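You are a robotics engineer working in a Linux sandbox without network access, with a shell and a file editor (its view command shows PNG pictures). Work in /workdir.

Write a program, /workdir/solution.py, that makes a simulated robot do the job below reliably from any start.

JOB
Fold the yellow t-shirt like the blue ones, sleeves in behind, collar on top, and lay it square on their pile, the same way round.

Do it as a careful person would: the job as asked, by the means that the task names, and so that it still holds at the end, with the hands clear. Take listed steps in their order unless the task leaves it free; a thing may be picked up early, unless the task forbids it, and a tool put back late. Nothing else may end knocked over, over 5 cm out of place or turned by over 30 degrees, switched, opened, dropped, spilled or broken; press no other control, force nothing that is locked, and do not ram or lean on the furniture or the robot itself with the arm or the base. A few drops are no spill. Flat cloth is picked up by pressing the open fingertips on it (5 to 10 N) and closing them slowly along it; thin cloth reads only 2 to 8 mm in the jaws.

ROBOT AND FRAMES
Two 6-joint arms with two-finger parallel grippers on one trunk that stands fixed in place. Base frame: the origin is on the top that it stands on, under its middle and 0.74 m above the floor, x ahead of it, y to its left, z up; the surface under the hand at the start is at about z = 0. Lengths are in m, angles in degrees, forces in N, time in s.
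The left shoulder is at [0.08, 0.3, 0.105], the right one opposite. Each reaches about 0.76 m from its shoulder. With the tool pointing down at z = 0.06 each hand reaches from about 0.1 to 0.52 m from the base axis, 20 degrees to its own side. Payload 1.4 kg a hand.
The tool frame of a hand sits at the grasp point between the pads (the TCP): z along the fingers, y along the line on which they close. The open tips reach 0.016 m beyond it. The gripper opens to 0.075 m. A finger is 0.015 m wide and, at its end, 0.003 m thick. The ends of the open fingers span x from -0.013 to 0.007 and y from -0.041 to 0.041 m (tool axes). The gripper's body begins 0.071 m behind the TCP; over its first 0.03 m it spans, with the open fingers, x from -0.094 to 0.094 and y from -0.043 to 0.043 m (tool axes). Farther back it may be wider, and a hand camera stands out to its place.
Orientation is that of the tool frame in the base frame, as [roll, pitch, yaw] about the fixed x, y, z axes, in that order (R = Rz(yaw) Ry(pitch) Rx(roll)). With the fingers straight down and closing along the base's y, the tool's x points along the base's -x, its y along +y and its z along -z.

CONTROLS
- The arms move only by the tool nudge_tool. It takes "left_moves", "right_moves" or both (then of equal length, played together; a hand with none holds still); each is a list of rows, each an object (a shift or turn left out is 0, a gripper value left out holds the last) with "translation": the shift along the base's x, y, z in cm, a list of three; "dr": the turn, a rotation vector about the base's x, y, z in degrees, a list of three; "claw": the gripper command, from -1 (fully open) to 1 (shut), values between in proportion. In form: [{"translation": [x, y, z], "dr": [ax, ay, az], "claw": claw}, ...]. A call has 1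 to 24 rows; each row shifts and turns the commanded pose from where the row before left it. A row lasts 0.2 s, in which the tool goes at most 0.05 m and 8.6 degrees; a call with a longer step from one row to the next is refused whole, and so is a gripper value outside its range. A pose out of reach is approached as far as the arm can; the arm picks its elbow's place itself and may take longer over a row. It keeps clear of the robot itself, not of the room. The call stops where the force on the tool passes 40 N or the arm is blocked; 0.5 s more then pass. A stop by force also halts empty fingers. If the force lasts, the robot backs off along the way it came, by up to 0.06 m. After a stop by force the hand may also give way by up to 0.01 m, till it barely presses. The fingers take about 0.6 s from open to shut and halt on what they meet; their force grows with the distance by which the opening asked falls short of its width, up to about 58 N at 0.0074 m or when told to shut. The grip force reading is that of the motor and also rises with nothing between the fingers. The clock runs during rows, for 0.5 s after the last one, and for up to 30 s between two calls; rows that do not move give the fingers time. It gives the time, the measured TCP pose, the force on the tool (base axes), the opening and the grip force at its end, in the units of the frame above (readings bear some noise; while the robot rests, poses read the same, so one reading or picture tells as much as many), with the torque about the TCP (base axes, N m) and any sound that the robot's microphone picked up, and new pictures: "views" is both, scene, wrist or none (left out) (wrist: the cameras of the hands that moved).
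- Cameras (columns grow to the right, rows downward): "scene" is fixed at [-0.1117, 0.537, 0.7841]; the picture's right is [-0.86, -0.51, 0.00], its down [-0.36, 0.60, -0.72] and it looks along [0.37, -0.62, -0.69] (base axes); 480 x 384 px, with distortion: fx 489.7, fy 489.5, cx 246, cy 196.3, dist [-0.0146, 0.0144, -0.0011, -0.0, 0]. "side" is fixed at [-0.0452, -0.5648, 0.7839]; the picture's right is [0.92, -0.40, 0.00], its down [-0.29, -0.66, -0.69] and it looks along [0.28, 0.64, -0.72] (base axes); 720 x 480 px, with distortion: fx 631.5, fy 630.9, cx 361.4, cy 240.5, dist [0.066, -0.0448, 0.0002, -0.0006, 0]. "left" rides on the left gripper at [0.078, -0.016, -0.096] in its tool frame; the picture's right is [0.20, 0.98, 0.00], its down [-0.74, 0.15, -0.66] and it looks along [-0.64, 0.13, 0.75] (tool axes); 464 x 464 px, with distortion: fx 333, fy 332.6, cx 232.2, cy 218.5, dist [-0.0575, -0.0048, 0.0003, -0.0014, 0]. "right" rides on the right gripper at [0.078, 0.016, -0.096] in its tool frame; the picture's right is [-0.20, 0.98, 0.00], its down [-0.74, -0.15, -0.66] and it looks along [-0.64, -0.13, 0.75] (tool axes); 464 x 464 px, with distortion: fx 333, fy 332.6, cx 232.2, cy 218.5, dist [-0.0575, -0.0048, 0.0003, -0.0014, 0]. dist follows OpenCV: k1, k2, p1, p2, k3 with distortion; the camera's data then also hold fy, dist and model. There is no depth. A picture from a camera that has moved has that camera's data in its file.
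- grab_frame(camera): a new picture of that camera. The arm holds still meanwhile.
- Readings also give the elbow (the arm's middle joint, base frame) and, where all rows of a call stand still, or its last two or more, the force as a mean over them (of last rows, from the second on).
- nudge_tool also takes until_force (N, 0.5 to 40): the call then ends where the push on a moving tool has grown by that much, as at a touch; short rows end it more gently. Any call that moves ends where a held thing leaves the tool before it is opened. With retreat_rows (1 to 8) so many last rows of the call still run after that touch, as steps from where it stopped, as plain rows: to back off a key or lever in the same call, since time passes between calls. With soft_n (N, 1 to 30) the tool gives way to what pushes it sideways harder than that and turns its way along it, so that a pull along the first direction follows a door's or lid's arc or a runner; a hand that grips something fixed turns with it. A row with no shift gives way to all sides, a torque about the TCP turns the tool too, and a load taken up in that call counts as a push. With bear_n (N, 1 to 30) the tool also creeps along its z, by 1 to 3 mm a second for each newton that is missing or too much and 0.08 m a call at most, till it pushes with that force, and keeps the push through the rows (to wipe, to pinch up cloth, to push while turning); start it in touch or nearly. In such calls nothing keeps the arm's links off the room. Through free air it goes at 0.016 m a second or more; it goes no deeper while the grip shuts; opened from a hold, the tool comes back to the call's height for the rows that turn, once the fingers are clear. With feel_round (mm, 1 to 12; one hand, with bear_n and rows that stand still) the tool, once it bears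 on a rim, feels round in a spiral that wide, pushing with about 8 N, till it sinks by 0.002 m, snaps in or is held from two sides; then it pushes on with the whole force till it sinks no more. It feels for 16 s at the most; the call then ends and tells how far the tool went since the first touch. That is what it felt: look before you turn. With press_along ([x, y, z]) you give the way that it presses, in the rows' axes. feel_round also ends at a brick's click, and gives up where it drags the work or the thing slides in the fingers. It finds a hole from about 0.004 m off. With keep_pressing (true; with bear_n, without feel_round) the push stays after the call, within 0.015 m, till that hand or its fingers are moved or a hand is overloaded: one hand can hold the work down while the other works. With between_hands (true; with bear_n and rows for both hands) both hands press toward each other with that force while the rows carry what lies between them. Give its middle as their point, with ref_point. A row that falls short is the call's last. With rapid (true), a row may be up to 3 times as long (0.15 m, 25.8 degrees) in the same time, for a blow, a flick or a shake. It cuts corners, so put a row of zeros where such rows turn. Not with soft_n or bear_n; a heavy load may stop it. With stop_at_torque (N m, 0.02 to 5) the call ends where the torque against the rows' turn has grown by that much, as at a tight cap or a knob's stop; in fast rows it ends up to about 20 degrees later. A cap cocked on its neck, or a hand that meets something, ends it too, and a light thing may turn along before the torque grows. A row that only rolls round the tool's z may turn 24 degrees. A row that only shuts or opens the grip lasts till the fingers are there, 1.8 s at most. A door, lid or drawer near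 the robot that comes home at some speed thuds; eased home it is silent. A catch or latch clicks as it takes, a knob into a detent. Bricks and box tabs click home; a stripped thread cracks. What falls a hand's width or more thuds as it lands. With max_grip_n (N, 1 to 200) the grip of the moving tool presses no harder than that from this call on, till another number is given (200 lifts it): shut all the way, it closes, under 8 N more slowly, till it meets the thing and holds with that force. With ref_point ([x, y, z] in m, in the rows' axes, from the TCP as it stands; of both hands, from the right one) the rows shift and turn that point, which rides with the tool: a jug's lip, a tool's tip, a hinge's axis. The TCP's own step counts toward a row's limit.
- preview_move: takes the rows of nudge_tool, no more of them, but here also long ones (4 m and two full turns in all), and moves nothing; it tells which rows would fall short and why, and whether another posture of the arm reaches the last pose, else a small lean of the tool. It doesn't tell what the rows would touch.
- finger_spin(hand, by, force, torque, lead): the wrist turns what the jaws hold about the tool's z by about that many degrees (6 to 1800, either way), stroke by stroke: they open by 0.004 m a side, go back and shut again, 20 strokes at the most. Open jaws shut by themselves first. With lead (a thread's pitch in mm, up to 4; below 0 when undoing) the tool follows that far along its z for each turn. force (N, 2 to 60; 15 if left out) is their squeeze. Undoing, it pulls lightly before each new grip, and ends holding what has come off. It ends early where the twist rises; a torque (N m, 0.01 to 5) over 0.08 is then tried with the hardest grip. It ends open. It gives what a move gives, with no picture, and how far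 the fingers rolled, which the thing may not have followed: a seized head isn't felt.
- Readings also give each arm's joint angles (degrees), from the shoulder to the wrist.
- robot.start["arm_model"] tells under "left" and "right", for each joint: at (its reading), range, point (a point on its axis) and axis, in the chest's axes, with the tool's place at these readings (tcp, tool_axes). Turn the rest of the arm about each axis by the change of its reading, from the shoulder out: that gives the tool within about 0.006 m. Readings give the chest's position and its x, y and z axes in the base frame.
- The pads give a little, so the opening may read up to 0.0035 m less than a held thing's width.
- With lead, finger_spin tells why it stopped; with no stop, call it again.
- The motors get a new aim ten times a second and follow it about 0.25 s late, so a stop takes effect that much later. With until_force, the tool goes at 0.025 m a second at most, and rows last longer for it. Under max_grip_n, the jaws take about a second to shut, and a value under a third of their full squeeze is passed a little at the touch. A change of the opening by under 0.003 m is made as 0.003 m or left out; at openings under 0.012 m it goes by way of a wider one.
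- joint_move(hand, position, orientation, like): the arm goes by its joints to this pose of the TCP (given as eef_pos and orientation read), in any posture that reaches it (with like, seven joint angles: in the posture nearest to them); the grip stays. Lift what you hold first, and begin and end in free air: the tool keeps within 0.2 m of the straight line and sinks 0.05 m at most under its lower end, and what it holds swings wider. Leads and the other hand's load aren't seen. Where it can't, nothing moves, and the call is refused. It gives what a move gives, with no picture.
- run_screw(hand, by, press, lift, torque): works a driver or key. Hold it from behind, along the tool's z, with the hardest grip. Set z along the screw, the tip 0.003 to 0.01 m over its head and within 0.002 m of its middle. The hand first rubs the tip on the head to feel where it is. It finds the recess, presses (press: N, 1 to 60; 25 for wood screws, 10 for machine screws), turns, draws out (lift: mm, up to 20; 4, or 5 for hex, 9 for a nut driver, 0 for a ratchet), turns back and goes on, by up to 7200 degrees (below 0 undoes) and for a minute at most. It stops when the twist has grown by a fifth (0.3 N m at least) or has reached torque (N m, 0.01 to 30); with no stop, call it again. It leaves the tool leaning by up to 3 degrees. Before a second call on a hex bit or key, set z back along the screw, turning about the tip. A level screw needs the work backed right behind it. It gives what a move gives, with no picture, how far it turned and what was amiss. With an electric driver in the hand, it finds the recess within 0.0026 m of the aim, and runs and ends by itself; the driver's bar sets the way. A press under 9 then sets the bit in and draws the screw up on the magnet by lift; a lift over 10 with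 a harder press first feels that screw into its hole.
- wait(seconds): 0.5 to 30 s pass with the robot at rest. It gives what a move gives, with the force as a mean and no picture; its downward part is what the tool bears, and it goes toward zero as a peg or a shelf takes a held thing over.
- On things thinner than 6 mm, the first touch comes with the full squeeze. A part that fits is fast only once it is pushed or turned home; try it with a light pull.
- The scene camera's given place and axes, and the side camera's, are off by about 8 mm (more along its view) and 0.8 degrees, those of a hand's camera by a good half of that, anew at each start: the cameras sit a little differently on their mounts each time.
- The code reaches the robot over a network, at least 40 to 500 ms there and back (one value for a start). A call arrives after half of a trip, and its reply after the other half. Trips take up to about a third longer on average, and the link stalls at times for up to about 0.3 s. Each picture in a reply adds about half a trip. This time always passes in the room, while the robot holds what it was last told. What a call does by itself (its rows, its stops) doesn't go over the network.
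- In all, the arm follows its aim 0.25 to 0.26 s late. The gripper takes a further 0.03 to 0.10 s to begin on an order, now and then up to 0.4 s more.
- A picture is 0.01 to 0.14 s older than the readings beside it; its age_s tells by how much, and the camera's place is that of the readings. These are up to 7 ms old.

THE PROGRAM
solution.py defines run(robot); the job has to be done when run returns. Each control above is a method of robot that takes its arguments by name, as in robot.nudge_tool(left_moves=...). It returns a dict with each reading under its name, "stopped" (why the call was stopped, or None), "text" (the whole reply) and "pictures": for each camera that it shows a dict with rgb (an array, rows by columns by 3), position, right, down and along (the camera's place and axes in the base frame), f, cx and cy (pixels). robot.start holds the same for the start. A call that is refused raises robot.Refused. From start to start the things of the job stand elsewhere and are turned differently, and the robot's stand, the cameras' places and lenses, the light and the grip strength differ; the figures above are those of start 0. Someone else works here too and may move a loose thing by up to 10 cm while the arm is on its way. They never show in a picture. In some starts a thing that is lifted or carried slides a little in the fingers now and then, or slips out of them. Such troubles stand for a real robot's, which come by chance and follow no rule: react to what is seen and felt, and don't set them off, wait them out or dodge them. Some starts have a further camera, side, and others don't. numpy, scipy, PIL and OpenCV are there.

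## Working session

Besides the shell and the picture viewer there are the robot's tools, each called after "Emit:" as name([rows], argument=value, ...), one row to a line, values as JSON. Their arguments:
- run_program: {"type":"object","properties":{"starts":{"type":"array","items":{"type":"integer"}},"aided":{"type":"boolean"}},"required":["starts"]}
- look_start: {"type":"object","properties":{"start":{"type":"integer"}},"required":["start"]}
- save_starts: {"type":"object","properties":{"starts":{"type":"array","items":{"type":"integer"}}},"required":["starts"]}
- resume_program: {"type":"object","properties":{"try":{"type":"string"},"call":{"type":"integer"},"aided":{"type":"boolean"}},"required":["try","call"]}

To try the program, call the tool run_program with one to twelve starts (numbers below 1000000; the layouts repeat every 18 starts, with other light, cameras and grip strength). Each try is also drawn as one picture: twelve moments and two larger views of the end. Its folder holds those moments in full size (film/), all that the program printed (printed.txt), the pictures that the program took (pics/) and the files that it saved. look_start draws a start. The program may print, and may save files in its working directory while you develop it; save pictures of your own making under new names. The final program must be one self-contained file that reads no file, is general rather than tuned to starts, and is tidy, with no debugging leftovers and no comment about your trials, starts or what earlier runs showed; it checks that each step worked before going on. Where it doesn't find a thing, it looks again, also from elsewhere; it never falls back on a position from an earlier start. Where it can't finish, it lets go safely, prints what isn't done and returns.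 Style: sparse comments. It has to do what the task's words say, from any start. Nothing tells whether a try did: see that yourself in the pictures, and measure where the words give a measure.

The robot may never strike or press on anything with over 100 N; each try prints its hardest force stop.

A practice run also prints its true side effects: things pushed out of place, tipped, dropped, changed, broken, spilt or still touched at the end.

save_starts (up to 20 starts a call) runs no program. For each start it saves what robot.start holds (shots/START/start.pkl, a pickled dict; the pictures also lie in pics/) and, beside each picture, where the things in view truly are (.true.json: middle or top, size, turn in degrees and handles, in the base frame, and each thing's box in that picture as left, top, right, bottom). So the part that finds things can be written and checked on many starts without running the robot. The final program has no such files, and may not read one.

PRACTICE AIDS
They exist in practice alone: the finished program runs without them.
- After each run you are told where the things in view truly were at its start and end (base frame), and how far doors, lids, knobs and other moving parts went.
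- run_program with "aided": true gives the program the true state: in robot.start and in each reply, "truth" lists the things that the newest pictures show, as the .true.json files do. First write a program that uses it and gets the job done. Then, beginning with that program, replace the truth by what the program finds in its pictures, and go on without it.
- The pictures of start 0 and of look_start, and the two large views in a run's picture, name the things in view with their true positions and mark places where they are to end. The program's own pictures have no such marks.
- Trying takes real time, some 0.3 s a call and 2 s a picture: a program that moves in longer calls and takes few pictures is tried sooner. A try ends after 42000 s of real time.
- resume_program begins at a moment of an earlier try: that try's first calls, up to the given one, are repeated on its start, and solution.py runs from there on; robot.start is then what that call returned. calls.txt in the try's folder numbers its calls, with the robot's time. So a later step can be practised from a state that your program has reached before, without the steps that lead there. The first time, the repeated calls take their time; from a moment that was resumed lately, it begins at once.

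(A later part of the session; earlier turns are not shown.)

View /workdir/v/a.png

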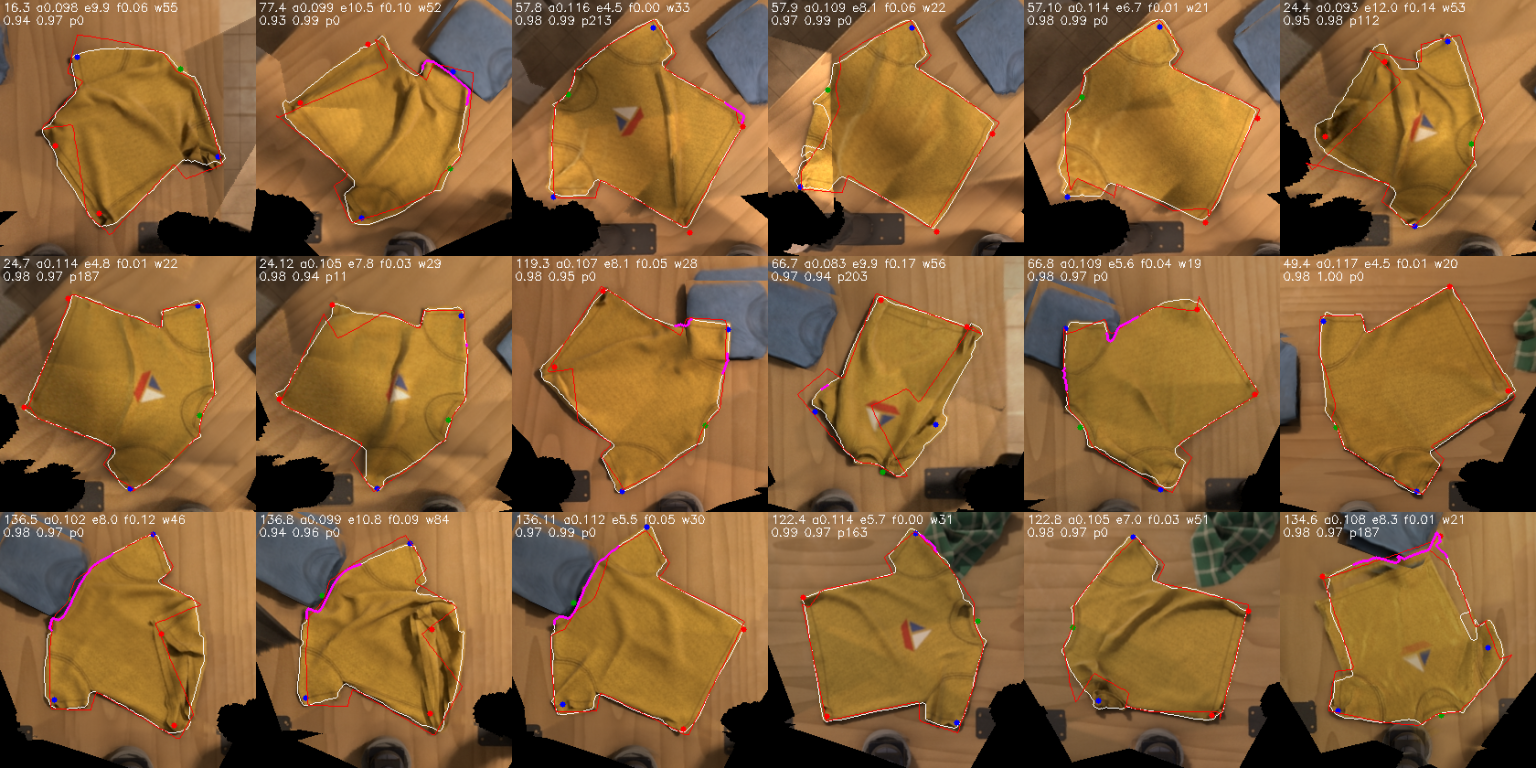

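```bash
cd /workdir && cat src/a_kin.py src/b_plan.py
```

```text
"""Spreads the yellow t-shirt, folds it and lays it on the pile of blue ones."""
from itertools import combinations, product

import cv2
import numpy as np
from scipy import ndimage
from scipy.optimize import least_squares, minimize
from scipy.spatial.transform import Rotation as Rot

HANDS = ('left', 'right')
SIDE = {'left': 1, 'right': -1}
UP = np.array([0, 0, 1.])


class Unfinished(Exception):
    pass


def unit(v):
    v = np.asarray(v, float)
    return v / (np.linalg.norm(v, axis=-1, keepdims=True) + 1e-12)


def dist(a, b):
    return np.linalg.norm(np.asarray(a) - b, axis=-1)


def dot(a, b):
    return (a * b).sum(-1)


def heading(a):
    return np.stack([np.cos(a), np.sin(a)], -1)


def angle(v):
    return np.arctan2(v[..., 1], v[..., 0])


def across(v):
    return np.stack([-v[..., 1], v[..., 0]], -1)


def wrap(a, period=2 * np.pi):
    return (a + period / 2) % period - period / 2


def at(p, z=0.):
    p = np.asarray(p, float)
    return np.stack(np.broadcast_arrays(p[..., 0], p[..., 1], z), -1)


# Arm geometry. Joint angles are in degrees, without the fixed third reading.

LOW = np.array([-148, -88, 24, -88, 2, -118.])
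HIGH = np.array([173, 118, 175, 88, 178, 118.])
UPPER_ARM, FOREARM, CRANK, WRIST = .264, .245, .06, .074
HAND = np.array([.044, 0, .1663])
TIP = np.array([-.003, 0, .016])
HAND_BALLS = np.array([[-.005, 0, -.002], [-.012, 0, -.045], [-.074, .026, -.076], [-.074, -.026, -.076],
                       [-.015, 0, -.088], [-.045, 0, -.13], [.04, 0, -.105], [.08, 0, -.11]])
RADII = np.array([.02, .03, .021, .021, .04, .033, .018, .023, .028, .05, .06, .05, .05, .06] + [.046] * 3 + [.06] * 3)
BULK = np.array([.021, .021, .04, .03, .018, .025, .025, .04, .04])
BASE = np.array([.05, .122, .062])
POLE = np.array([[-.01, 0, .03, .068], [-.012, 0, .086, .048]] + [[-.022 * i, 0, .1 + .05 * i, .034] for i in range(1, 10)])


def foot(h):
    return np.array([.06, .3 * SIDE[h], .105])


def forward(h, q):
    """TCP position, tool axes, and the shoulder, elbow, two wrist centres and wrist bracket."""
    s = SIDE[h]
    q = np.radians(q)[..., None]
    out = at(heading(-s * q[..., 0, 0]))
    left = np.cross(UP, out)

    def link(a):
        return np.sin(a) * out + np.cos(a) * UP

    shoulder = foot(h) + .02 * out
    elbow = shoulder + UPPER_ARM * link(q[..., 1, :])
    a = q[..., 1, :] + q[..., 2, :]
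    wrist = elbow + FOREARM * link(a) + CRANK * link(a - np.pi / 2)
    a = a + q[..., 3, :]
    palm = wrist + WRIST * link(a)
    b, c = s * (q[..., 4, :] - np.pi / 2), -s * q[..., 5, :]
    z, x = np.cos(b) * link(a) + np.sin(b) * left, link(a + np.pi / 2)
    x = np.cos(c) * x + np.sin(c) * np.cross(z, x)
    R = np.stack([x, np.cross(z, x), z], -1)
    bracket = palm + .02 * link(a) + .078 * link(a - np.pi / 2)
    return palm + R @ HAND, R, np.stack([shoulder, elbow, wrist, palm, bracket], -2)


def inverse(h, p, R):
    """Joint angles for a TCP pose; out of reach, the elbow comes out straight."""
    s, z = SIDE[h], R[..., 2]
    w = p - R @ HAND - foot(h)
    out = at(heading(angle(w)))
    b = np.arcsin(np.clip(dot(z, np.cross(UP, out)), -1, 1))
    a = (np.arctan2(dot(z, out), z[..., 2]) + 1.2) % (2 * np.pi) - 1.2
    r, t = dot(w, out) - .02 - WRIST * np.sin(a), w[..., 2] - WRIST * np.cos(a)
    fore = np.hypot(FOREARM, CRANK)
    k = np.arccos(np.clip((r * r + t * t - UPPER_ARM ** 2 - fore ** 2) / (2 * UPPER_ARM * fore), -1, 1))
    q1 = np.arctan2(r, t) - np.arctan2(fore * np.sin(k), UPPER_ARM + fore * np.cos(k))
    q2 = k + np.arctan2(CRANK, FOREARM)
    x = np.cos(a)[..., None] * out - np.sin(a)[..., None] * UP
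    c = np.arctan2(dot(R[..., 0], np.cross(z, x)), dot(R[..., 0], x))
    return np.degrees(np.stack([-s * angle(w), q1, q2, a - q1 - q2, s * b + np.pi / 2, -s * c], -1))


def slack(q):
    return np.minimum(q - LOW, HIGH - q)


def balls(p, R, joints):
    shoulder, elbow, wrist, palm, bracket = np.moveaxis(joints, -2, 0)
    arm = [bracket, palm, wrist] + [wrist + (elbow - wrist) * t for t in (.25, .5, .75)]
    arm += [elbow + (shoulder - elbow) * t for t in (0, .28, .56, .82, 1)] + [shoulder - .06 * UP]
    return np.concatenate([p[..., None, :] + HAND_BALLS @ np.swapaxes(R, -1, -2), np.stack(arm, -2)], -2)


def gaps_between(a, b):
    return (dist(a[..., :, None, :], b[..., None, :, :]) - RADII[:, None] - RADII).min(-1)


def gap_to_bases(p):
    d = np.stack([abs(p[..., 0] - .06), abs(abs(p[..., 1]) - .3), p[..., 2]], -1) - BASE
    return dist(np.maximum(d, 0), 0) + np.minimum(d.max(-1), 0)


def gaps_to_body(a):
    pole = (dist(a[..., :14, None, :], POLE[:, :3]) - RADII[:14, None] - POLE[:, 3]).min(-1)
    own = (dist(a[..., :9, None, :], a[..., None, 15:, :]) - RADII[:9, None] - RADII[15:]).min(-1)
    return np.concatenate([pole, own, gap_to_bases(a[..., :9, :]) - RADII[:9]], -1)


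# Motion planning. A move is a list of key poses for both hands, solved together in joint space.

PARKED = np.array([-25, -35, 100, 60, 90, 0.])
MARGIN = .012


def key(tip=None, jaws=None, firm=False, floor=-1., rest=None, give=1e3, lean=None, turn=None):
    """Fingertip place, closing direction and finger direction wanted of a hand, with their weights."""
    placed = tip is not None
    weights = np.array([1e3, 50, 4, 2.] if firm else [200, 2, 2, 1.]) * placed
    if jaws is None:
        weights[2] = 0
    elif turn:
        weights[2] = turn
    if lean is not None:
        weights[3] *= 4
    return np.r_[tip if placed else UP, (1, 0) if jaws is None else unit(jaws), -UP if lean is None else unit(lean),
                 weights, floor, PARKED if rest is None else rest, 1 / give]


def idle():
    return key(floor=.14, give=25)


def hinge(x):
    return np.maximum(x, 0)


def aim_errors(q, R, k):
    y = R[..., 1]
    return np.concatenate([k[..., 9:10] * y[..., 2:], k[..., 10:11] * dot(y[..., :2], across(k[..., 3:5]))[..., None],
                           k[..., 11:12] * (R[..., 2] - k[..., 5:8]), hinge(8 - slack(q)),
                           hinge(50 - q[..., 2:3]) / 10], -1)


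def arm_errors(h, q, k, ground, margin):
    p, R, joints = forward(h, q)
    tip, b = p + R @ TIP, balls(p, R, joints)
    low = ground(b[..., 2:11, :2], BULK) + BULK + .012 - b[..., 2:11, 2]
    errors = [k[..., 8:9] * (tip - k[..., :3]), aim_errors(q, R, k), 200 * hinge(k[..., 12:13] - tip[..., 2:]),
              (q - k[..., 13:19]) * k[..., 19:], 300 * hinge(margin - gaps_to_body(b)), 300 * hinge(low),
              300 * hinge(.04 - dot(joints[..., 3, :] - foot(h), unit(joints[..., 0, :] - foot(h))))[..., None]]
    return np.concatenate(errors, -1), b


def refine(Q, keys, ground, margin, ends=(None, None)):
    """Levenberg-Marquardt on all key poses at once. Q is keys by 12 joint angles."""
    n = len(Q)
    steps = np.diff(np.eye(n + 2), axis=0)[(ends[0] is None):n + 1 - (ends[1] is None)] / 35
    pads = [np.zeros(12) if e is None else e for e in ends]

    def errors(Q):
        (e1, b1), (e2, b2) = (arm_errors(h, Q[..., 6 * i:6 * i + 6], keys[h], ground, margin)
                              for i, h in enumerate(HANDS))
        return np.concatenate([e1, e2, 300 * hinge(margin - gaps_between(b1, b2))], -1)

    def jerks(Q):
        return steps @ np.vstack([pads[0], Q, pads[1]])

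    def total(Q):
        return (errors(Q) ** 2).sum() + (jerks(Q) ** 2).sum()

    smooth = np.kron(steps[:, 1:-1].T @ steps[:, 1:-1], np.eye(12))
    cost, damping = total(Q), .01
    for _ in range(25):
        e = errors(Q + np.vstack([np.zeros(12), .02 * np.eye(12)])[:, None])
        J = (e[1:] - e[0]).transpose(1, 0, 2) / .02
        H = smooth.copy()
        for i in range(n):
            H[12 * i:12 * i + 12, 12 * i:12 * i + 12] += J[i] @ J[i].T
        slope = (np.einsum('nij,nj->ni', J, e[0]) + steps[:, 1:-1].T @ jerks(Q)).ravel()
        for _ in range(7):
            trial = Q - np.linalg.solve(H + damping * np.eye(12 * n), slope).reshape(n, 12)
            gain = cost - total(trial)
            if gain > 0:
                Q, cost, damping = trial, cost - gain, damping / 4
                break
            damping *= 5
        if gain < .002 * cost and damping < .01 or gain <= 0:
            break
    return Q, cost


def tool_axes(jaws, tilt, lean=0., towards=None):
    """Fingers down and closing along the azimuth `jaws`, tilted about that line, then leant towards a heading."""
    y = at(heading(jaws))
    z = np.sin(tilt)[..., None] * np.cross(y, UP) - np.cos(tilt)[..., None] * UP
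    R = np.stack([np.cross(y, z), np.broadcast_to(y, z.shape), z], -1)
    return R if towards is None else Rot.from_rotvec(lean[:, None] * np.cross(towards, UP)).as_matrix() @ R


def guesses(h, keys):
    """Rough joint paths for one hand, one for each way round of the jaws, the better first."""
    turn, tilt, lean = np.radians(list(product(range(-90, 91, 30), range(-50, 81, 10), range(0, 81, 16)))).T
    found = []
    for flip in (0, np.pi):
        path, total = [], 0
        for k in keys:
            if not k[8]:
                path.append(k[13:19])
                continue
            out = unit(at(k[:2] - foot(h)[:2]))
            R = tool_axes((angle(k[3:5]) if k[10] else angle(out) + np.pi / 2) + flip + turn, tilt, lean, out)
            q = inverse(h, k[:3] - R @ TIP, R)
            cost = (aim_errors(q, R, k) ** 2).sum(-1) + (((q - path[-1]) / 35) ** 2).sum(-1) if path else \
                (aim_errors(q, R, k) ** 2).sum(-1) + turn ** 2
            path.append(q[cost.argmin()])
            total += cost.min()
        found.append((total, np.clip(path, LOW, HIGH)))
    found.sort(key=lambda f: f[0])
    return [path for total, path in found if total < found[0][0] + 25]


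def solve(keys, ground, margin):
    n = len(next(iter(keys.values())))
    for ks in keys.values():
        for a, b in zip(ks, ks[1:]):
            b[3:5] *= 1 if a[3:5] @ b[3:5] >= 0 else -1
    starts = [guesses(h, keys[h]) if h in keys else [np.tile(PARKED, (n, 1))] for h in HANDS]
    keys = {h: np.array(keys.get(h, [idle()] * n)) for h in HANDS}
    found = [refine(np.hstack(pair), keys, ground, margin) for pair in product(*starts)]
    return min(found, key=lambda f: f[1] + 1e4 * hinge(.004 - clearance(np.linspace(f[0], f[0][np.r_[1:n, -1]], 5))))


def tips(Q):
    poses = [forward(h, Q[..., 6 * i:6 * i + 6]) for i, h in enumerate(HANDS)]
    return np.stack([p + R @ TIP for p, R, _ in poses], -2)


def clearance(Q):
    a, b = (balls(*forward(h, Q[..., 6 * i:6 * i + 6])) for i, h in enumerate(HANDS))
    limits = slack(Q.reshape(-1, 6)).min()
    return min(gaps_between(a, b).min(), gaps_to_body(a).min(), gaps_to_body(b).min(), limits / 200)


def transit(start, end, ground, margin):
    """A clear joint path between two postures in free air."""
    n = int(abs(end - start).max() / 18) + 2
    t = np.linspace(0, 1, n + 2)[1:-1, None]
    heights = np.minimum(tips(start)[:, 2], tips(end)[:, 2])
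    keys = {h: np.array([key(floor=min(z, .14))] * n) for h, z in zip(HANDS, heights)}
    best = None
    for detour in (0, .7):
        bulge = detour * np.sin(np.pi * t)
        Q = (start + (end - start) * t) * (1 - bulge) + np.tile(PARKED, 2) * bulge
        Q, cost = refine(Q, keys, ground, margin + .01, (start, end))
        if best is None or cost < best[1]:
            best = Q, cost
        if clearance(Q) > margin:
            break
    return np.vstack([best[0], end])


def reach_table():
    """How awkward a level pinch is, by distance from the arm's foot and by the jaws' angle to that line."""
    r, jaws, tilt = np.meshgrid(np.arange(0, 1, .01), np.radians(np.arange(0, 181, 10)),
                                np.radians(np.arange(-28, 37, 4)), indexing='ij')
    cost = 99.
    for turn, flip in product((0, -.3, .3, -.6, .6), (0, np.pi)):
        R = tool_axes(jaws + turn + flip, tilt)
        q = inverse('left', at(foot('left')[:2] + r[..., None] * (1, 0)) - R @ TIP, R)
        awkward = (tilt / .65) ** 2 + 4 * turn ** 2 + hinge(8 - slack(q).min(-1)) / 2
        awkward[:26] += (hinge(MARGIN - gaps_to_body(balls(*forward('left', q[:26]))).min(-1)) / .006) ** 2
        cost = np.minimum(cost, awkward.min(-1))
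    r = r[..., 0]
    return cost + (hinge(.2 - r) / .06) ** 2 + (hinge(r - .57) / .025) ** 2


REACH = reach_table()


def reach_cost(h, p, jaws=None):
    out = p - foot(h)[:2]
    turn = 90 + 0 * p[..., 0] if jaws is None else np.degrees(angle(jaws) - angle(out)) % 180
    cost = REACH[np.round(dist(out, 0) * 100).astype(int).clip(0, 99), np.round(turn / 10).astype(int)]
    return cost + (hinge(.15 - dist(p, 0)) / .018) ** 2 + (hinge(.08 - p[..., 0]) / .025) ** 2


def crossing_cost(left, right):
    """Grows as the arms, reaching for these two places, come in each other's way."""
    def gap(p, a, b):
        return dist(p, a + (b - a) * np.clip(dot(p - a, b - a) / dot(b - a, b - a), 0, 1)[..., None])

    a, b = foot('left')[:2], foot('right')[:2]
    apart = np.minimum(gap(left, b, right), gap(right, a, left))
    crossed = (angle(left - a) < angle(right - a)) & (angle(right - b) > angle(left - b))
    return (hinge(.16 - apart) / .025) ** 2 + 50 * crossed


def holding_cost(hands, places, jaws):
    """Cost of holding one or two places with these hands."""
    cost = sum(reach_cost(*part) for part in zip(hands, places, jaws))
    return cost + (crossing_cost(*(places[hands.index(h)] for h in HANDS)) if len(hands) == 2 else 0)


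def choices(count):
    return [HANDS, HANDS[::-1]] if count == 2 else [(h,) for h in HANDS]


def easiest(*stations):
    """Least cost of taking the same hands through stations of (places, jaws)."""
    return np.minimum(*(sum(holding_cost(hands, *s) for s in stations) for hands in choices(len(stations[0][0]))))


def wrist_turn(h, start, jaws, end, turn):
    """Cost of the wrist's roll for turning the jaws on the way between two places, and the way round to go."""
    bearings = [angle(p - foot(h)[:2]) for p in (start, end)]
    swing = wrap(bearings[1] - bearings[0])
    first, roll = wrap(angle(jaws) - bearings[0] + np.pi / 2, np.pi), wrap(turn - swing)
    ways = np.array([(np.maximum(abs(first + a), abs(first + a + roll + b)), roll + b + swing)
                     for a, b in product((-np.pi, 0, np.pi), (0, -2 * np.pi, 2 * np.pi))])
    most, turn = np.take_along_axis(ways, ways[:, :1].argmin(0)[None], 0)[0]
    return (hinge(most - 1.8) / .1) ** 2, turn
```

```bash
cd /workdir && cat src/c_cam.py src/d_rig.py
```

```text
# Cameras. Every picture is mapped onto one grid on the table: rows run along x, columns along y.

CELL = .002
ORIGIN = np.array([-.1, -.62])
GRID = ORIGIN + CELL * np.stack(np.mgrid[:430, :620], -1)
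PAST_FINGERS = np.array([(0, 0), (464, 0), (464, 322), (337, 172), (299, 176), (286, 336), (235, 336), (215, 364),
                         (130, 360), (165, 148), (127, 135), (0, 243)])
OPEN_FINGERS = np.array(list(product([-.005], (-.04, .04), (.005, -.035))))
JOINT_DOUBT = np.array([.4, .5, .5, 2.2, 2.2, 2.4])
PLAY = np.array([.3, .2, .2, .25, .25, .25])


def cells(p):
    return (np.asarray(p)[..., :2] - ORIGIN) / CELL


def lookup(field, p):
    i = ((p - ORIGIN) / CELL + .5).astype(np.int32)
    return field[i[..., 0].clip(0, field.shape[0] - 1), i[..., 1].clip(0, field.shape[1] - 1)]


def fill(*polygons):
    mask = np.zeros(GRID.shape[:2], np.uint8)
    for polygon in polygons:
        cv2.fillPoly(mask, [np.round(cells(polygon)[:, ::-1] * 8).astype(np.int32)], 1, shift=3)
    return mask > 0


def morph(mask, op, radius):
    disc = cv2.getStructuringElement(cv2.MORPH_ELLIPSE, (2 * round(radius / CELL) + 1,) * 2)
    return cv2.morphologyEx(mask.astype(np.uint8), op, disc) > 0


def depth_in(mask):
    """Distance to the mask's edge, positive inside."""
    inside, outside = (cv2.distanceTransform(m.astype(np.uint8), cv2.DIST_L2, 5) for m in (mask, ~mask))
    return np.clip((inside - outside) * CELL, -1, 1)


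def largest(mask):
    n, labels, stats, _ = cv2.connectedComponentsWithStats(mask.astype(np.uint8))
    return labels == 1 + stats[1:, 4].argmax() if n > 1 else mask


def blur(a, sigma, weight=None):
    if weight is None:
        return cv2.GaussianBlur(a.astype(np.float32), (0, 0), sigma)
    return blur(a * weight, sigma) / (blur(weight, sigma) + 1e-4)


def backlash(h, q):
    """The shoulder falls back through its play when the arm's weight lies behind it."""
    p, _, joints = forward(h, q)
    weight = dot(np.array([1.1, .7, .9, .2]) @ (np.vstack([joints[1:4], p]) - joints[0]), unit(joints[0] - foot(h)))
    return np.array([0, -.55 * (weight < 0), 0, 0, 0, 0])


class View:
    def __init__(self, name, reply):
        picture = reply['pictures'][name]
        self.name, self.rgb = name, np.ascontiguousarray(picture['rgb'])
        self.lens = picture['f'], picture.get('fy', picture['f']), picture['cx'], picture['cy']
        self.distortion = picture.get('dist', np.zeros(5))
        u, _, v = np.linalg.svd([picture[k] for k in ('right', 'down', 'along')])
        self.read = self.eye, self.axes = np.array(picture['position'], float), u @ v
        self.open = np.ones(self.rgb.shape[:2], np.uint8)
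        if name in HANDS:
            self.joints = np.delete(reply[name + '_joint angles'], 2)
            self.backlash = backlash(name, self.joints)
            outline = (PAST_FINGERS - (232, 0)) * (SIDE[name], 1) + (232, 0)
            self.open = cv2.fillPoly(0 * self.open, [outline], 1)
        rows, columns = np.indices(self.open.shape)[:, ::4, ::4]
        sight = unit(at(np.stack([columns, rows], -1) - self.lens[2:], self.lens[0])) @ self.axes
        for h in HANDS:
            p, R, joints = forward(h, np.delete(reply[h + '_joint angles'], 2))
            first = 20 * (h == name)
            body = np.vstack([p + OPEN_FINGERS @ R.T, balls(p, R, joints)])[first:] - self.eye
            radii = np.r_[[.03] * 4, RADII.clip(.035, .05)][first:]
            hidden = (hinge(sight @ body.T) ** 2 > dot(body, body) - radii ** 2).any(-1)
            self.open &= cv2.resize(1 - hidden.astype(np.uint8), self.open.shape[::-1])

    def corrected(self, own, arm=None):
        """Camera place and axes, given the errors of this view and of its arm in standard deviations."""
        eye, axes = self.read
        if self.name not in HANDS:
            return eye + .006 * own[:3], axes @ Rot.from_rotvec(.009 * own[3:]).as_matrix()
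        p0, R0, _ = forward(self.name, self.joints)
        p, R, _ = forward(self.name, self.joints + JOINT_DOUBT * arm[:6] + PLAY * own + self.backlash)
        mount = Rot.from_rotvec(.005 * arm[12:]).as_matrix()
        return p + .004 * arm[6:9] + R @ ((eye - p0) @ R0 + .003 * arm[9:12]), axes @ R0 @ mount @ R.T

    def pixels(self, P):
        X = (P - self.eye) @ self.axes.T
        x, y = np.moveaxis(X[..., :2] / np.maximum(X[..., 2:], 1e-3), -1, 0).clip(-1.5, 1.5)
        (k1, k2, p1, p2, k3), (fx, fy, cx, cy), r = self.distortion, self.lens, x * x + y * y
        g = 1 + r * (k1 + r * (k2 + r * k3))
        return (fx * (x * g + 2 * p1 * x * y + p2 * (r + 2 * x * x)) + cx,
                fy * (y * g + p1 * (r + 2 * y * y) + 2 * p2 * x * y) + cy)

    def warp(self, image, P):
        u, v = self.pixels(P)
        return cv2.remap(image, u.astype(np.float32), v.astype(np.float32), cv2.INTER_LINEAR)

    def overhead(self, z=0.):
        """The picture laid on the grid at height z, and where it shows the grid."""
        P = at(GRID, z)
        seen = (self.warp(self.open * 255, P) > 250) & (dist(P, self.eye) < 3 * self.eye[2])
        return self.warp(self.rgb, P), seen & ((P - self.eye) @ self.axes[2] > .05)

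    def rays(self, p):
        X = (at(p) - self.eye) @ self.axes.T
        return X / X[:, 2:]


def grain(view):
    """The table's grain as this view shows it, with even contrast."""
    image, seen = view.overhead()
    r, g, b = np.moveaxis(image.astype(np.float32) + 4, -1, 0)
    wood = morph((r > 1.03 * g) & (g > 1.05 * b) & (b > .42 * g) & (g > 30), cv2.MORPH_CLOSE, .002)
    wood = morph(wood & seen, cv2.MORPH_ERODE, .004)
    shade = np.log(g + b)
    lines = (blur(shade, .9, wood) - blur(shade, 5, wood)) * wood
    return lines / np.sqrt(blur(lines ** 2, 18, wood) + 1e-5), wood


def landmarks(view):
    lines, wood = grain(view)
    sift = cv2.SIFT_create(2500, contrastThreshold=.03, edgeThreshold=25)
    points, looks = sift.detectAndCompute(np.clip(128 + 50 * lines, 0, 255).astype(np.uint8),
                                          morph(wood, cv2.MORPH_ERODE, .004).astype(np.uint8))
    data = np.array([(*k.pt[::-1], np.radians(k.angle), np.log(k.size)) for k in points]).reshape(-1, 4)
    return ORIGIN + CELL * data[:, :2], looks, data[:, 2], data[:, 3]


def pair_up(a, b):
    if min(len(a[0]), len(b[0])) < 15:
        return None
    unlike = (a[1] ** 2).sum(1)[:, None] + (b[1] ** 2).sum(1) - 2 * a[1] @ b[1].T
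    for axis in range(2):
        unlike[abs(a[0][:, axis, None] - b[0][:, axis]) > .11] = np.inf
    j = unlike.argmin(1)
    i = np.nonzero((unlike.argmin(0)[j] == np.arange(len(j))) & (unlike.min(1) < 300 ** 2)
                   & (abs(wrap(a[2] - b[2][j])) < .45) & (abs(a[3] - b[3][j]) < .4))[0]
    if len(i) < 15:
        return None
    _, agree = cv2.findHomography(a[0][i], b[0][j[i]], cv2.RANSAC, .004, maxIters=4000)
    if agree is None or agree.sum() < max(14, .15 * len(i)):
        return None
    i = i[agree.ravel() > 0]
    i = i[np.linspace(0, len(i) - 1, min(len(i), 40)).astype(int)]
    return a[0][i], b[0][j[i]]


def calibrate(views):
    """Bundle adjustment on the table's grain. Returns each arm's errors and moves the views to their true places."""
    marks = [landmarks(v) for v in views]
    links = []
    for i, j in combinations(np.argsort([v.eye[2] for v in views]), 2):
        pair = pair_up(marks[i], marks[j])
        if pair is not None:
            links.append((np.full(len(pair[0]), i), np.full(len(pair[0]), j), views[i].rays(pair[0]),
                          views[j].rays(pair[1])))
    x = np.zeros(30 + 6 * len(views))

    def poses(x):
        arms = dict(zip(HANDS, x[:30].reshape(2, 15)))
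        return [v.corrected(own, arms.get(v.name)) for v, own in zip(views, x[30:].reshape(-1, 6))]

    def misfit(flat):
        eyes, axes = flat[:, :3], flat[:, 3:].reshape(-1, 3, 3)
        d = np.einsum('ni,nij->nj', near_rays, axes[near])
        X = np.einsum('nij,nj->ni', axes[far], eyes[near] - d * eyes[near, 2:] / d[:, 2:] - eyes[far])
        return X[:, :2] / X[:, 2:] - far_rays[:, :2]

    def errors(x):
        return misfit(np.array([np.r_[eye, axes.ravel()] for eye, axes in poses(x)]))

    if links:
        near, far, near_rays, far_rays = map(np.concatenate, zip(*links))
        for i, spread in enumerate((.05, .02, .01, .005, .003, .003, .003)):
            e = errors(x)
            if i in (0, 2):
                J = np.stack([errors(x + d) - e for d in .01 * np.eye(len(x))], -1).reshape(-1, len(x)) / .01
            w = np.repeat(1 / (spread ** 2 + (e ** 2).sum(1) / 2), 2)
            x = x - np.linalg.solve((J.T * w) @ J + np.eye(len(x)), (J.T * w) @ e.ravel() + x)
    for v, (eye, axes) in zip(views, poses(x)):
        v.eye, v.axes = eye, axes
    return dict(zip(HANDS, x[:30].reshape(2, 15)))


def register(view, marks, arm):
    """Takes up the play of the joints by fitting a hand camera's view to the known grain of the table."""
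    pair = pair_up(landmarks(view), marks)
    if pair is None:
        return
    rays = view.rays(pair[0])

    def errors(own):
        view.eye, view.axes = view.corrected(own, arm)
        return np.r_[np.arcsinh((view.rays(pair[1]) - rays)[:, :2].ravel() / .004), own]

    errors(least_squares(errors, np.zeros(6), max_nfev=15).x)


def table_top(views):
    """The convex region in which pairs of views agree on the grain."""
    grains = [grain(v) for v in views]
    agree = np.zeros(GRID.shape[:2], bool)
    for (u, (a, wa)), (v, (b, wb)) in combinations(zip(views, grains), 2):
        if dist(u.eye, v.eye) > .15:
            both = wa & wb
            likeness = blur(a * b * both, 6) / np.sqrt(blur(a * a * both, 6) * blur(b * b * both, 6) + 1e-3)
            agree |= morph((likeness > .62) & both, cv2.MORPH_OPEN, .016)
    agree = largest(morph(agree, cv2.MORPH_DILATE, .02)) & agree
    points = np.vstack([GRID[agree], [(-.05, .36), (-.05, -.36), (.12, .36), (.12, -.36), (.45, 0)]])
    hull = fill(cv2.convexHull(points.astype(np.float32))[:, 0])
    return depth_in(hull) > .022


class Colours:
    """Yellowness, blueness, redness and brightness of a view laid on the grid, set against the table's colour."""

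    def __init__(self, view, z):
        image, seen = view.overhead(z)
        r, g, b = np.moveaxis(np.log(blur(image, .6) + 4), -1, 0)
        glare = image[..., 0] > 250
        wood = seen & ~glare & (r - b > .4) & (g > 3.6) & (g - b - .8 * (r - g) < .6) & (dist(GRID, (.28, 0)) < .38)
        red, warm = (np.median((r - g)[wood]), np.median((g - b)[wood])) if wood.any() else (.3, .45)
        self.red = np.where(glare, hinge(r - g - red), r - g - red)
        self.yellow = (g - b - warm - .8 * self.red - 2.5 * hinge(-.2 - self.red)) * (g > 2.9)
        self.blue, self.light, self.seen = (b - r) * (g > 3.1), g, seen & (image[..., 1] < 250)


def clutter(views):
    """Where things lie that are neither table nor t-shirt."""
    maps = [Colours(v, .015) for v in views]
    odd = sum((abs(m.red) > .17) & (m.yellow < .2) & (m.blue < 0) & m.seen for m in maps)
    odd = (odd > .7 * sum(m.seen for m in maps)) & (odd > 1)
    return morph(morph(odd, cv2.MORPH_CLOSE, .008), cv2.MORPH_OPEN, .018)


class Frame:
    """Axes on the table; also takes arrays of them."""

    def __init__(self, origin, u, v):
        self.origin, self.u, self.v = origin, u, v

    def __call__(self, p):
        return self.origin + self.direction(p)

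    def __getitem__(self, i):
        return Frame(self.origin[i], self.u[i], self.v[i])

    def direction(self, d):
        return d[0] * self.u + d[1] * self.v

    def own(self, p):
        return (p - self.origin) @ np.array([self.u, self.v]).T


def upright(origin, v):
    return Frame(origin, -across(v), v)


def fit_box(points, way):
    """Middle, direction (the one nearest to `way`) and size of the tightest rectangle round nearly all points."""
    turns = heading(angle(way) + np.radians(np.arange(-45, 45, .5)))
    spans = np.array([np.percentile(points @ t.T, (2, 98), axis=0) for t in (across(turns), turns)])
    sizes = (spans[:, 1] - spans[:, 0]) / .96
    best = sizes.prod(0).argmin()
    return spans[..., best].mean(1) @ [across(turns[best]), turns[best]], turns[best], sizes[:, best]


class Pile:
    """The blue pile: middle, direction of the collar, and size across and along that."""
    HEIGHT = .04

    def __init__(self, views, table, way=None):
        levels = [[Colours(v, z) for v in views] for z in (.017, .03)]
        seen = [sum(m.seen for m in maps) for maps in levels]
        blue = [sum((m.blue > .03) & m.seen for m in maps) > .6 * n for maps, n in zip(levels, seen)]
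        self.mask = largest(morph(blue[0] & blue[1] & morph(table, cv2.MORPH_DILATE, .05), cv2.MORPH_OPEN, .006))
        self.whole = self.mask.sum() * CELL ** 2 > .021 and seen[1][morph(self.mask, cv2.MORPH_DILATE, .012)].min() > 0
        if self.whole:
            self.middle, self.way, self.size = fit_box(GRID[self.mask], np.array([1., 0]) if way is None else way)
            if way is None:
                self.middle, self.way, self.size = fit_box(GRID[self.mask], self.collar_way(levels[1]))

    def collar_way(self, tops):
        seams = sum(abs(blur(m.light, .8) - blur(m.light, 2.5)) * m.seen for m in tops)
        seams /= sum(m.seen for m in tops) + .01
        inner = depth_in(self.mask) > .014
        ways = self.way, -self.way, across(self.way), -across(self.way)
        return max(ways, key=lambda d: seams[inner & (dist(GRID, self.middle + .075 * d) < .05)].mean())

    def outside(self, p):
        d = p[..., :2] - self.middle
        return np.maximum(abs(d @ across(self.way)) - self.size[0] / 2, abs(d @ self.way) - self.size[1] / 2)


# The robot. Postures are kept as true joint angles; the calibrated errors are taken off when commanding.

OPEN, SHUT = -1., 1.
BITE = .025
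VARIANT = dict(sweep=1)


class Grasp:
    """A pinch at the cloth's edge, with one finger outside it and one on it."""

    def __init__(self, edge, inward):
        self.edge, self.inward, self.held = edge, inward, edge + BITE * inward


def rows_between(Q):
    """Shifts and turns of both hands from each posture to the next."""
    poses = [forward(h, Q[:, 6 * i:6 * i + 6]) for i, h in enumerate(HANDS)]
    return (np.array([np.diff(p, axis=0) for p, _, _ in poses]),
            np.array([Rot.from_matrix(R[1:] @ R[:-1].transpose(0, 2, 1)).as_rotvec(degrees=True) for _, R, _ in poses]))


def moves(Q, claws):
    return {h + '_moves': [dict(translation=(100 * d).tolist(), dr=w.tolist(), claw=float(np.clip(c, -1, 1)))
                           for d, w, c in zip(*rows)] for h, *rows in zip(HANDS, *rows_between(Q), np.transpose(claws))}


class Rig:
    def __init__(self, robot):
        self.robot, self.reply = robot, robot.start
        self.errors = {h: np.zeros(15) for h in HANDS}
        self.claws = np.full(2, OPEN)
        self.pile, self.marks, self.adrift = None, None, False
        self.sync()
        self.lookouts = [self.overhead_postures(h) for h in HANDS]

    def offsets(self):
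        return np.concatenate([JOINT_DOUBT * self.errors[h][:6] for h in HANDS])

    def readings(self):
        return np.concatenate([np.delete(self.reply[h + '_joint angles'], 2) for h in HANDS])

    def sync(self):
        self.commanded = self.readings()

    def posture(self):
        return self.commanded + self.offsets()

    def shift(self, h):
        return .004 * self.errors[h][6:9]

    def ground(self, p, spread=0.):
        """Height of what lies within `spread` of the places p, with a soft edge."""
        if self.pile is None:
            return 0 * p[..., 0]
        return Pile.HEIGHT * np.clip((spread + .008 - self.pile.outside(p)) / (.003 + .7 * spread), 0, 1)

    def hazard(self, edge, inward):
        """From 0 to 1 as the fingers of a pinch come near the pile's side or near other things."""
        gaps = np.array([self.pile.outside(edge + t * inward) for t in (-.014, .01, .031)])
        astride = np.minimum(hinge(.036 - gaps.min(0)), hinge(gaps[2] + .018)) / .012
        return np.maximum(astride.clip(0, 1), lookup(self.clutter, edge))

    def solve(self, keys, margin=MARGIN):
        keys = {h: [np.r_[k[:3] - self.shift(h), k[3:]] for k in ks] for h, ks in keys.items()}
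        return solve(keys, self.ground, margin)

    def reachable(self, Q):
        Q = np.vstack([self.commanded, Q - self.offsets()])
        Q = Q[np.unique(np.linspace(0, len(Q) - 1, 25).round().astype(int))]
        try:
            return 'short' not in self.robot.preview_move(**moves(Q, [self.claws] * 24))['text']
        except self.robot.Refused:
            return True

    def play(self, steps, views='none'):
        """Runs steps of (posture, claws, metres a row, least rows). False if the robot stopped on the way."""
        Q, claws = [self.commanded], [self.claws]
        for goal, grip, pace, count in steps:
            while True:
                part = np.linspace(Q[-1], goal - self.offsets(), count + 1)
                shifts, turns = rows_between(part)
                if dist(shifts, 0).max() <= pace and dist(turns, 0).max() <= 8.5:
                    break
                count += 1
            Q += list(part[1:])
            claws += list(np.linspace(claws[-1], claws[-1] if grip is None else grip, count + 1)[1:])
        for first in range(0, len(Q) - 1, 24):
            last = min(first + 24, len(Q) - 1)
            self.reply = self.robot.nudge_tool(views=views if last == len(Q) - 1 else 'none',
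                                               **moves(np.array(Q[first:last + 1]), claws[first + 1:last + 1]))
            self.commanded, self.claws = Q[last], claws[last]
            if self.reply['stopped'] or 'out of reach' in self.reply['text']:
                self.sync()
                self.adrift = True
                return False
        return True

    def route(self, goal, claws=None, margin=MARGIN):
        return [(q, claws, .049, 1) for q in transit(self.posture(), goal, self.ground, margin)]

    def pose_for_pictures(self, goal):
        return self.play(self.route(goal, [OPEN, OPEN]) + [(goal, None, .01, 2)], views='wrist')

    def let_go(self):
        """Opens both hands and lifts them clear."""
        self.play([(self.posture(), [OPEN, OPEN], .02, 1)])
        for _ in range(2):
            q = self.posture()
            keys = {h: np.array([key(at(p, max(p[2], .12)))]) for h, p in zip(HANDS, tips(q))}
            if self.play([(refine(q[None], keys, self.ground, .02, (q, None))[0][0], None, .025, 1)]):
                break

    def reset(self):
        """After a stop the commanded pose is in doubt, so it is set anew."""
        for i, h in enumerate(HANDS):
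            q = self.commanded[6 * i:6 * i + 6]
            p, R, _ = forward(h, q)
            try:
                self.reply = self.robot.joint_move(hand=h, position=p.tolist(), like=np.insert(q, 2, 0).tolist(),
                                                   orientation=Rot.from_matrix(R).as_euler('xyz', True).tolist())
            except self.robot.Refused:
                continue
        self.adrift = False

    def stops(self, h, grasp, path, deeper, sweep):
        """Places and jaw directions of one hand from above its pinch to above its release, and which must be exact."""
        z, (last, inward) = self.ground(grasp.held), path[-1]
        press = z - np.clip(.05 * dist(grasp.edge, foot(h)[:2]), .01, .02)
        a, b = (grasp.edge + (t + deeper) * grasp.inward for t in (.009, .021 if z else .014))
        out = at(-inward)
        last = at(last, max(last[2], *(self.ground(last + t * out, .02) + .008 for t in (-.02, .02, .06))))
        away = last + .04 * out + .002 * UP if sweep else last + .005 * out + .025 * UP
        pinch = [(at(a, z + .09), 0), (at(a, z + .028), 1), (at(a, press + .004), 1), (at(b, press), 1),
                 (at(b, z + .022), 0)]
        return ([(p, grasp.inward, firm) for p, firm in pinch] + [(*stop, 0) for stop in path[:-1]]
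                + [(last, inward, 1), (last + .004 * out, inward, 1), (away, inward, 0), (away + .09 * UP, inward, 0)])

    def plan(self, grasps, path, deeper=0., sweep=True):
        """Postures for pinching the cloth, taking it along the path and letting go. None if the arms can't."""
        stops = {h: self.stops(h, g, [stop[h] for stop in path], deeper, sweep) for h, g in grasps.items()}
        places = np.array([[stop[0] for stop in hand] for hand in stops.values()])
        apart = places - places[::-1]
        close = len(grasps) == 2 and dist(apart[0, 3], 0) < .18
        keys = {h: [key(*stop, lean=.3 * unit(d) - UP if close else None) for stop, d in zip(stops[h], apart[i])]
                for i, h in enumerate(stops)}
        for margin in (MARGIN, .024):
            Q, cost = self.solve(keys, margin)
            miss = np.max([dist(tips(Q)[:, HANDS.index(h)] + self.shift(h), p) for h, p in zip(stops, places)], 0)
            tilt = max(abs(forward(h, Q[3].reshape(2, 6)[HANDS.index(h)])[1][2, 1]) for h in grasps)
            log('plan', {h: (g.edge, np.degrees(angle(g.inward)).round().item()) for h, g in grasps.items()}, 'margin', margin, 'cost %.0f clear %.3f tilt %.2f' % (cost, clearance(Q), tilt), 'miss', (1000 * miss).round().astype(int))
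            if miss[[2, 3, -4]].max() > .005 or miss.max() > .04 or tilt > .13 or clearance(Q) < 0:
                return None
            if self.reachable(np.vstack([transit(self.posture(), Q[0], self.ground, margin), Q[1:]])):
                return Q, margin
        return None

    def handle(self, hands, Q, margin, pace=.04, turn_back=False):
        """Carries out a plan. Gives the hands that kept their hold to the end, or None if a pinch caught nothing."""
        ready, shut = ([c if h in hands else OPEN for h in HANDS] for c in (-.2, SHUT))
        pinched = (self.play(self.route(Q[0], ready, margin) + [(Q[1], None, .04, 1)], views='wrist')
                   and self.play([(Q[2], None, .015, 1), (Q[3], shut, .01, 5), (Q[3] + .05 * (Q[4] - Q[3]), None, .01, 2),
                                  (Q[4], None, .02, 1)], views='wrist'))
        if not pinched or self.holding(hands) != hands:
            log('MISSED')
            self.let_go()
            return None
        steps = [(q, None, pace, 1) for q in Q[5:-4]]
        steps += [(Q[-4], None, .02, 2), (Q[-3], ready, .01, 3), (Q[-2], None, .014, 1), (Q[-1], None, .04, 1)]
        if self.play(steps):
            return hands
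        log('LOST')
        kept = self.holding(hands)
        done = dist(tips(Q[5:-3]), tips(self.posture())).sum(-1).argmin()
        self.claws = np.where([h in kept for h in HANDS], SHUT, OPEN)
        back = [(q, None, pace, 1) for q in Q[done + 4:3:-1]]
        if not self.play(back if turn_back else steps[done + 1:]) or turn_back:
            self.let_go()
        return kept if kept != hands else ()

    def holding(self, hands):
        return tuple(h for h in hands if .0008 < self.reply[h + '_opening'] < .02)

    def view(self, name):
        if name not in self.reply['pictures']:
            self.reply = self.robot.grab_frame(camera=name)
        view = View(name, self.reply)
        view.eye, view.axes = view.corrected(np.zeros(6), self.errors[name])
        if self.marks:
            register(view, self.marks, self.errors[name])
        return view

    def overhead_postures(self, h):
        """Postures in which the hand's camera looks down from high up, with that camera's place and axes."""
        Q = np.array([(a, b, c, 80, d, e) for a, (b, c), d, e in product(
            range(-50, 61, 10), ((-38, 86), (-26, 82), (-12, 76), (3, 66), (17, 50)), range(42, 139, 8),
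            (-108, -75, 75, 108))])
        view = View(h, self.robot.start)
        p0, R0, _ = forward(h, view.joints)
        p, R, joints = forward(h, Q)
        eyes, axes = p + R @ ((view.eye - p0) @ R0), view.axes @ R0 @ R.transpose(0, 2, 1)
        body = balls(p, R, joints)
        good = (eyes[:, 2] > .42) & (axes[:, 2, 2] < -.8) & (gaps_to_body(body).min(-1) > .03)
        return Q[good], eyes[good], axes[good], body[good], view

    def best_lookout(self, points, earlier):
        """The pair of overhead postures that adds most to what has been seen of the points."""
        ranked, now = [], self.posture().reshape(2, 6)
        counts = sum(lookup(v.overhead()[1], points) for v in earlier) + np.zeros(len(points))
        for (Q, eyes, axes, body, view), q in zip(self.lookouts, now):
            d = at(points) - eyes[:, None]
            X = d @ axes.transpose(0, 2, 1)
            uv = (X[..., :2] / X[..., 2:].clip(.05) * view.lens[0] + view.lens[2:]).astype(int).clip(0, 463)
            free = np.pad(cv2.erode(view.open, np.ones((21, 21), np.uint8))[10:-10, 10:-10], 10)
            shown = free[uv[..., 1], uv[..., 0]] * (-unit(d)[..., 2])
            effort = abs(Q - q).max(-1) / 5000 + sum(hinge(.1 - dist(eyes, v.eye)) for v in earlier)
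            top = np.argsort(effort - (shown / (1 + counts)).mean(-1))[:90]
            ranked.append((Q[top], shown[top], body[top], effort[top]))
        (Qa, a, body_a, effort_a), (Qb, b, body_b, effort_b) = ranked
        worth = (1 - np.exp(-1.5 * (counts + a[:, None] + b))).mean(-1) - effort_a[:, None] - effort_b
        worth -= gaps_between(body_a[:, None], body_b).min(-1) < .05
        i, j = np.unravel_index(worth.argmax(), worth.shape)
        return np.r_[Qa[i], Qb[j]]

    def look(self, region, earlier=()):
        """Two pictures from above that show as much as they can of the region."""
        stride = max(1, int(np.sqrt(region.sum() / 500)))
        points = GRID[::stride, ::stride][region[::stride, ::stride]]
        for _ in range(3):
            if self.pose_for_pictures(self.best_lookout(points, earlier)):
                break
        views = [self.view(h) for h in HANDS]
        if self.adrift:
            self.reset()
        return views

    def survey(self):
        """Calibrates the arms and cameras, and finds the table and the pile."""
        views = [View(name, self.robot.start) for name in self.robot.start['pictures']]
        region = (dist(GRID, (.25, 0)) < .45) & (GRID[..., 0] > .06) & (GRID[..., 0] < .62)
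        above = self.look(region)
        above += self.look(region, above)
        for y, jaws in ((.17, (1, .3)), (.2, (-.7, 1))):
            Q, _ = self.solve({h: [key((.27, y * s, .2), (jaws[0], jaws[1] * s), lean=(0, .35 * s, -1))]
                               for h, s in SIDE.items()})
            self.pose_for_pictures(Q[0])
            views += [self.view(h) for h in HANDS]
        self.errors = calibrate(views + above)
        self.marks = [np.concatenate(part) for part in zip(*map(landmarks, above))]
        self.table = table_top(views + above)
        self.clutter = morph(clutter(views + above), cv2.MORPH_DILATE, .03)
        for _ in range(4):
            pile = Pile(above, self.table)
            if pile.whole:
                self.pile = pile
                return above
            above += self.look(morph(pile.mask, cv2.MORPH_DILATE, .12) if pile.mask.any() else self.table, above)
        raise Unfinished('the pile of blue t-shirts was not found')
```

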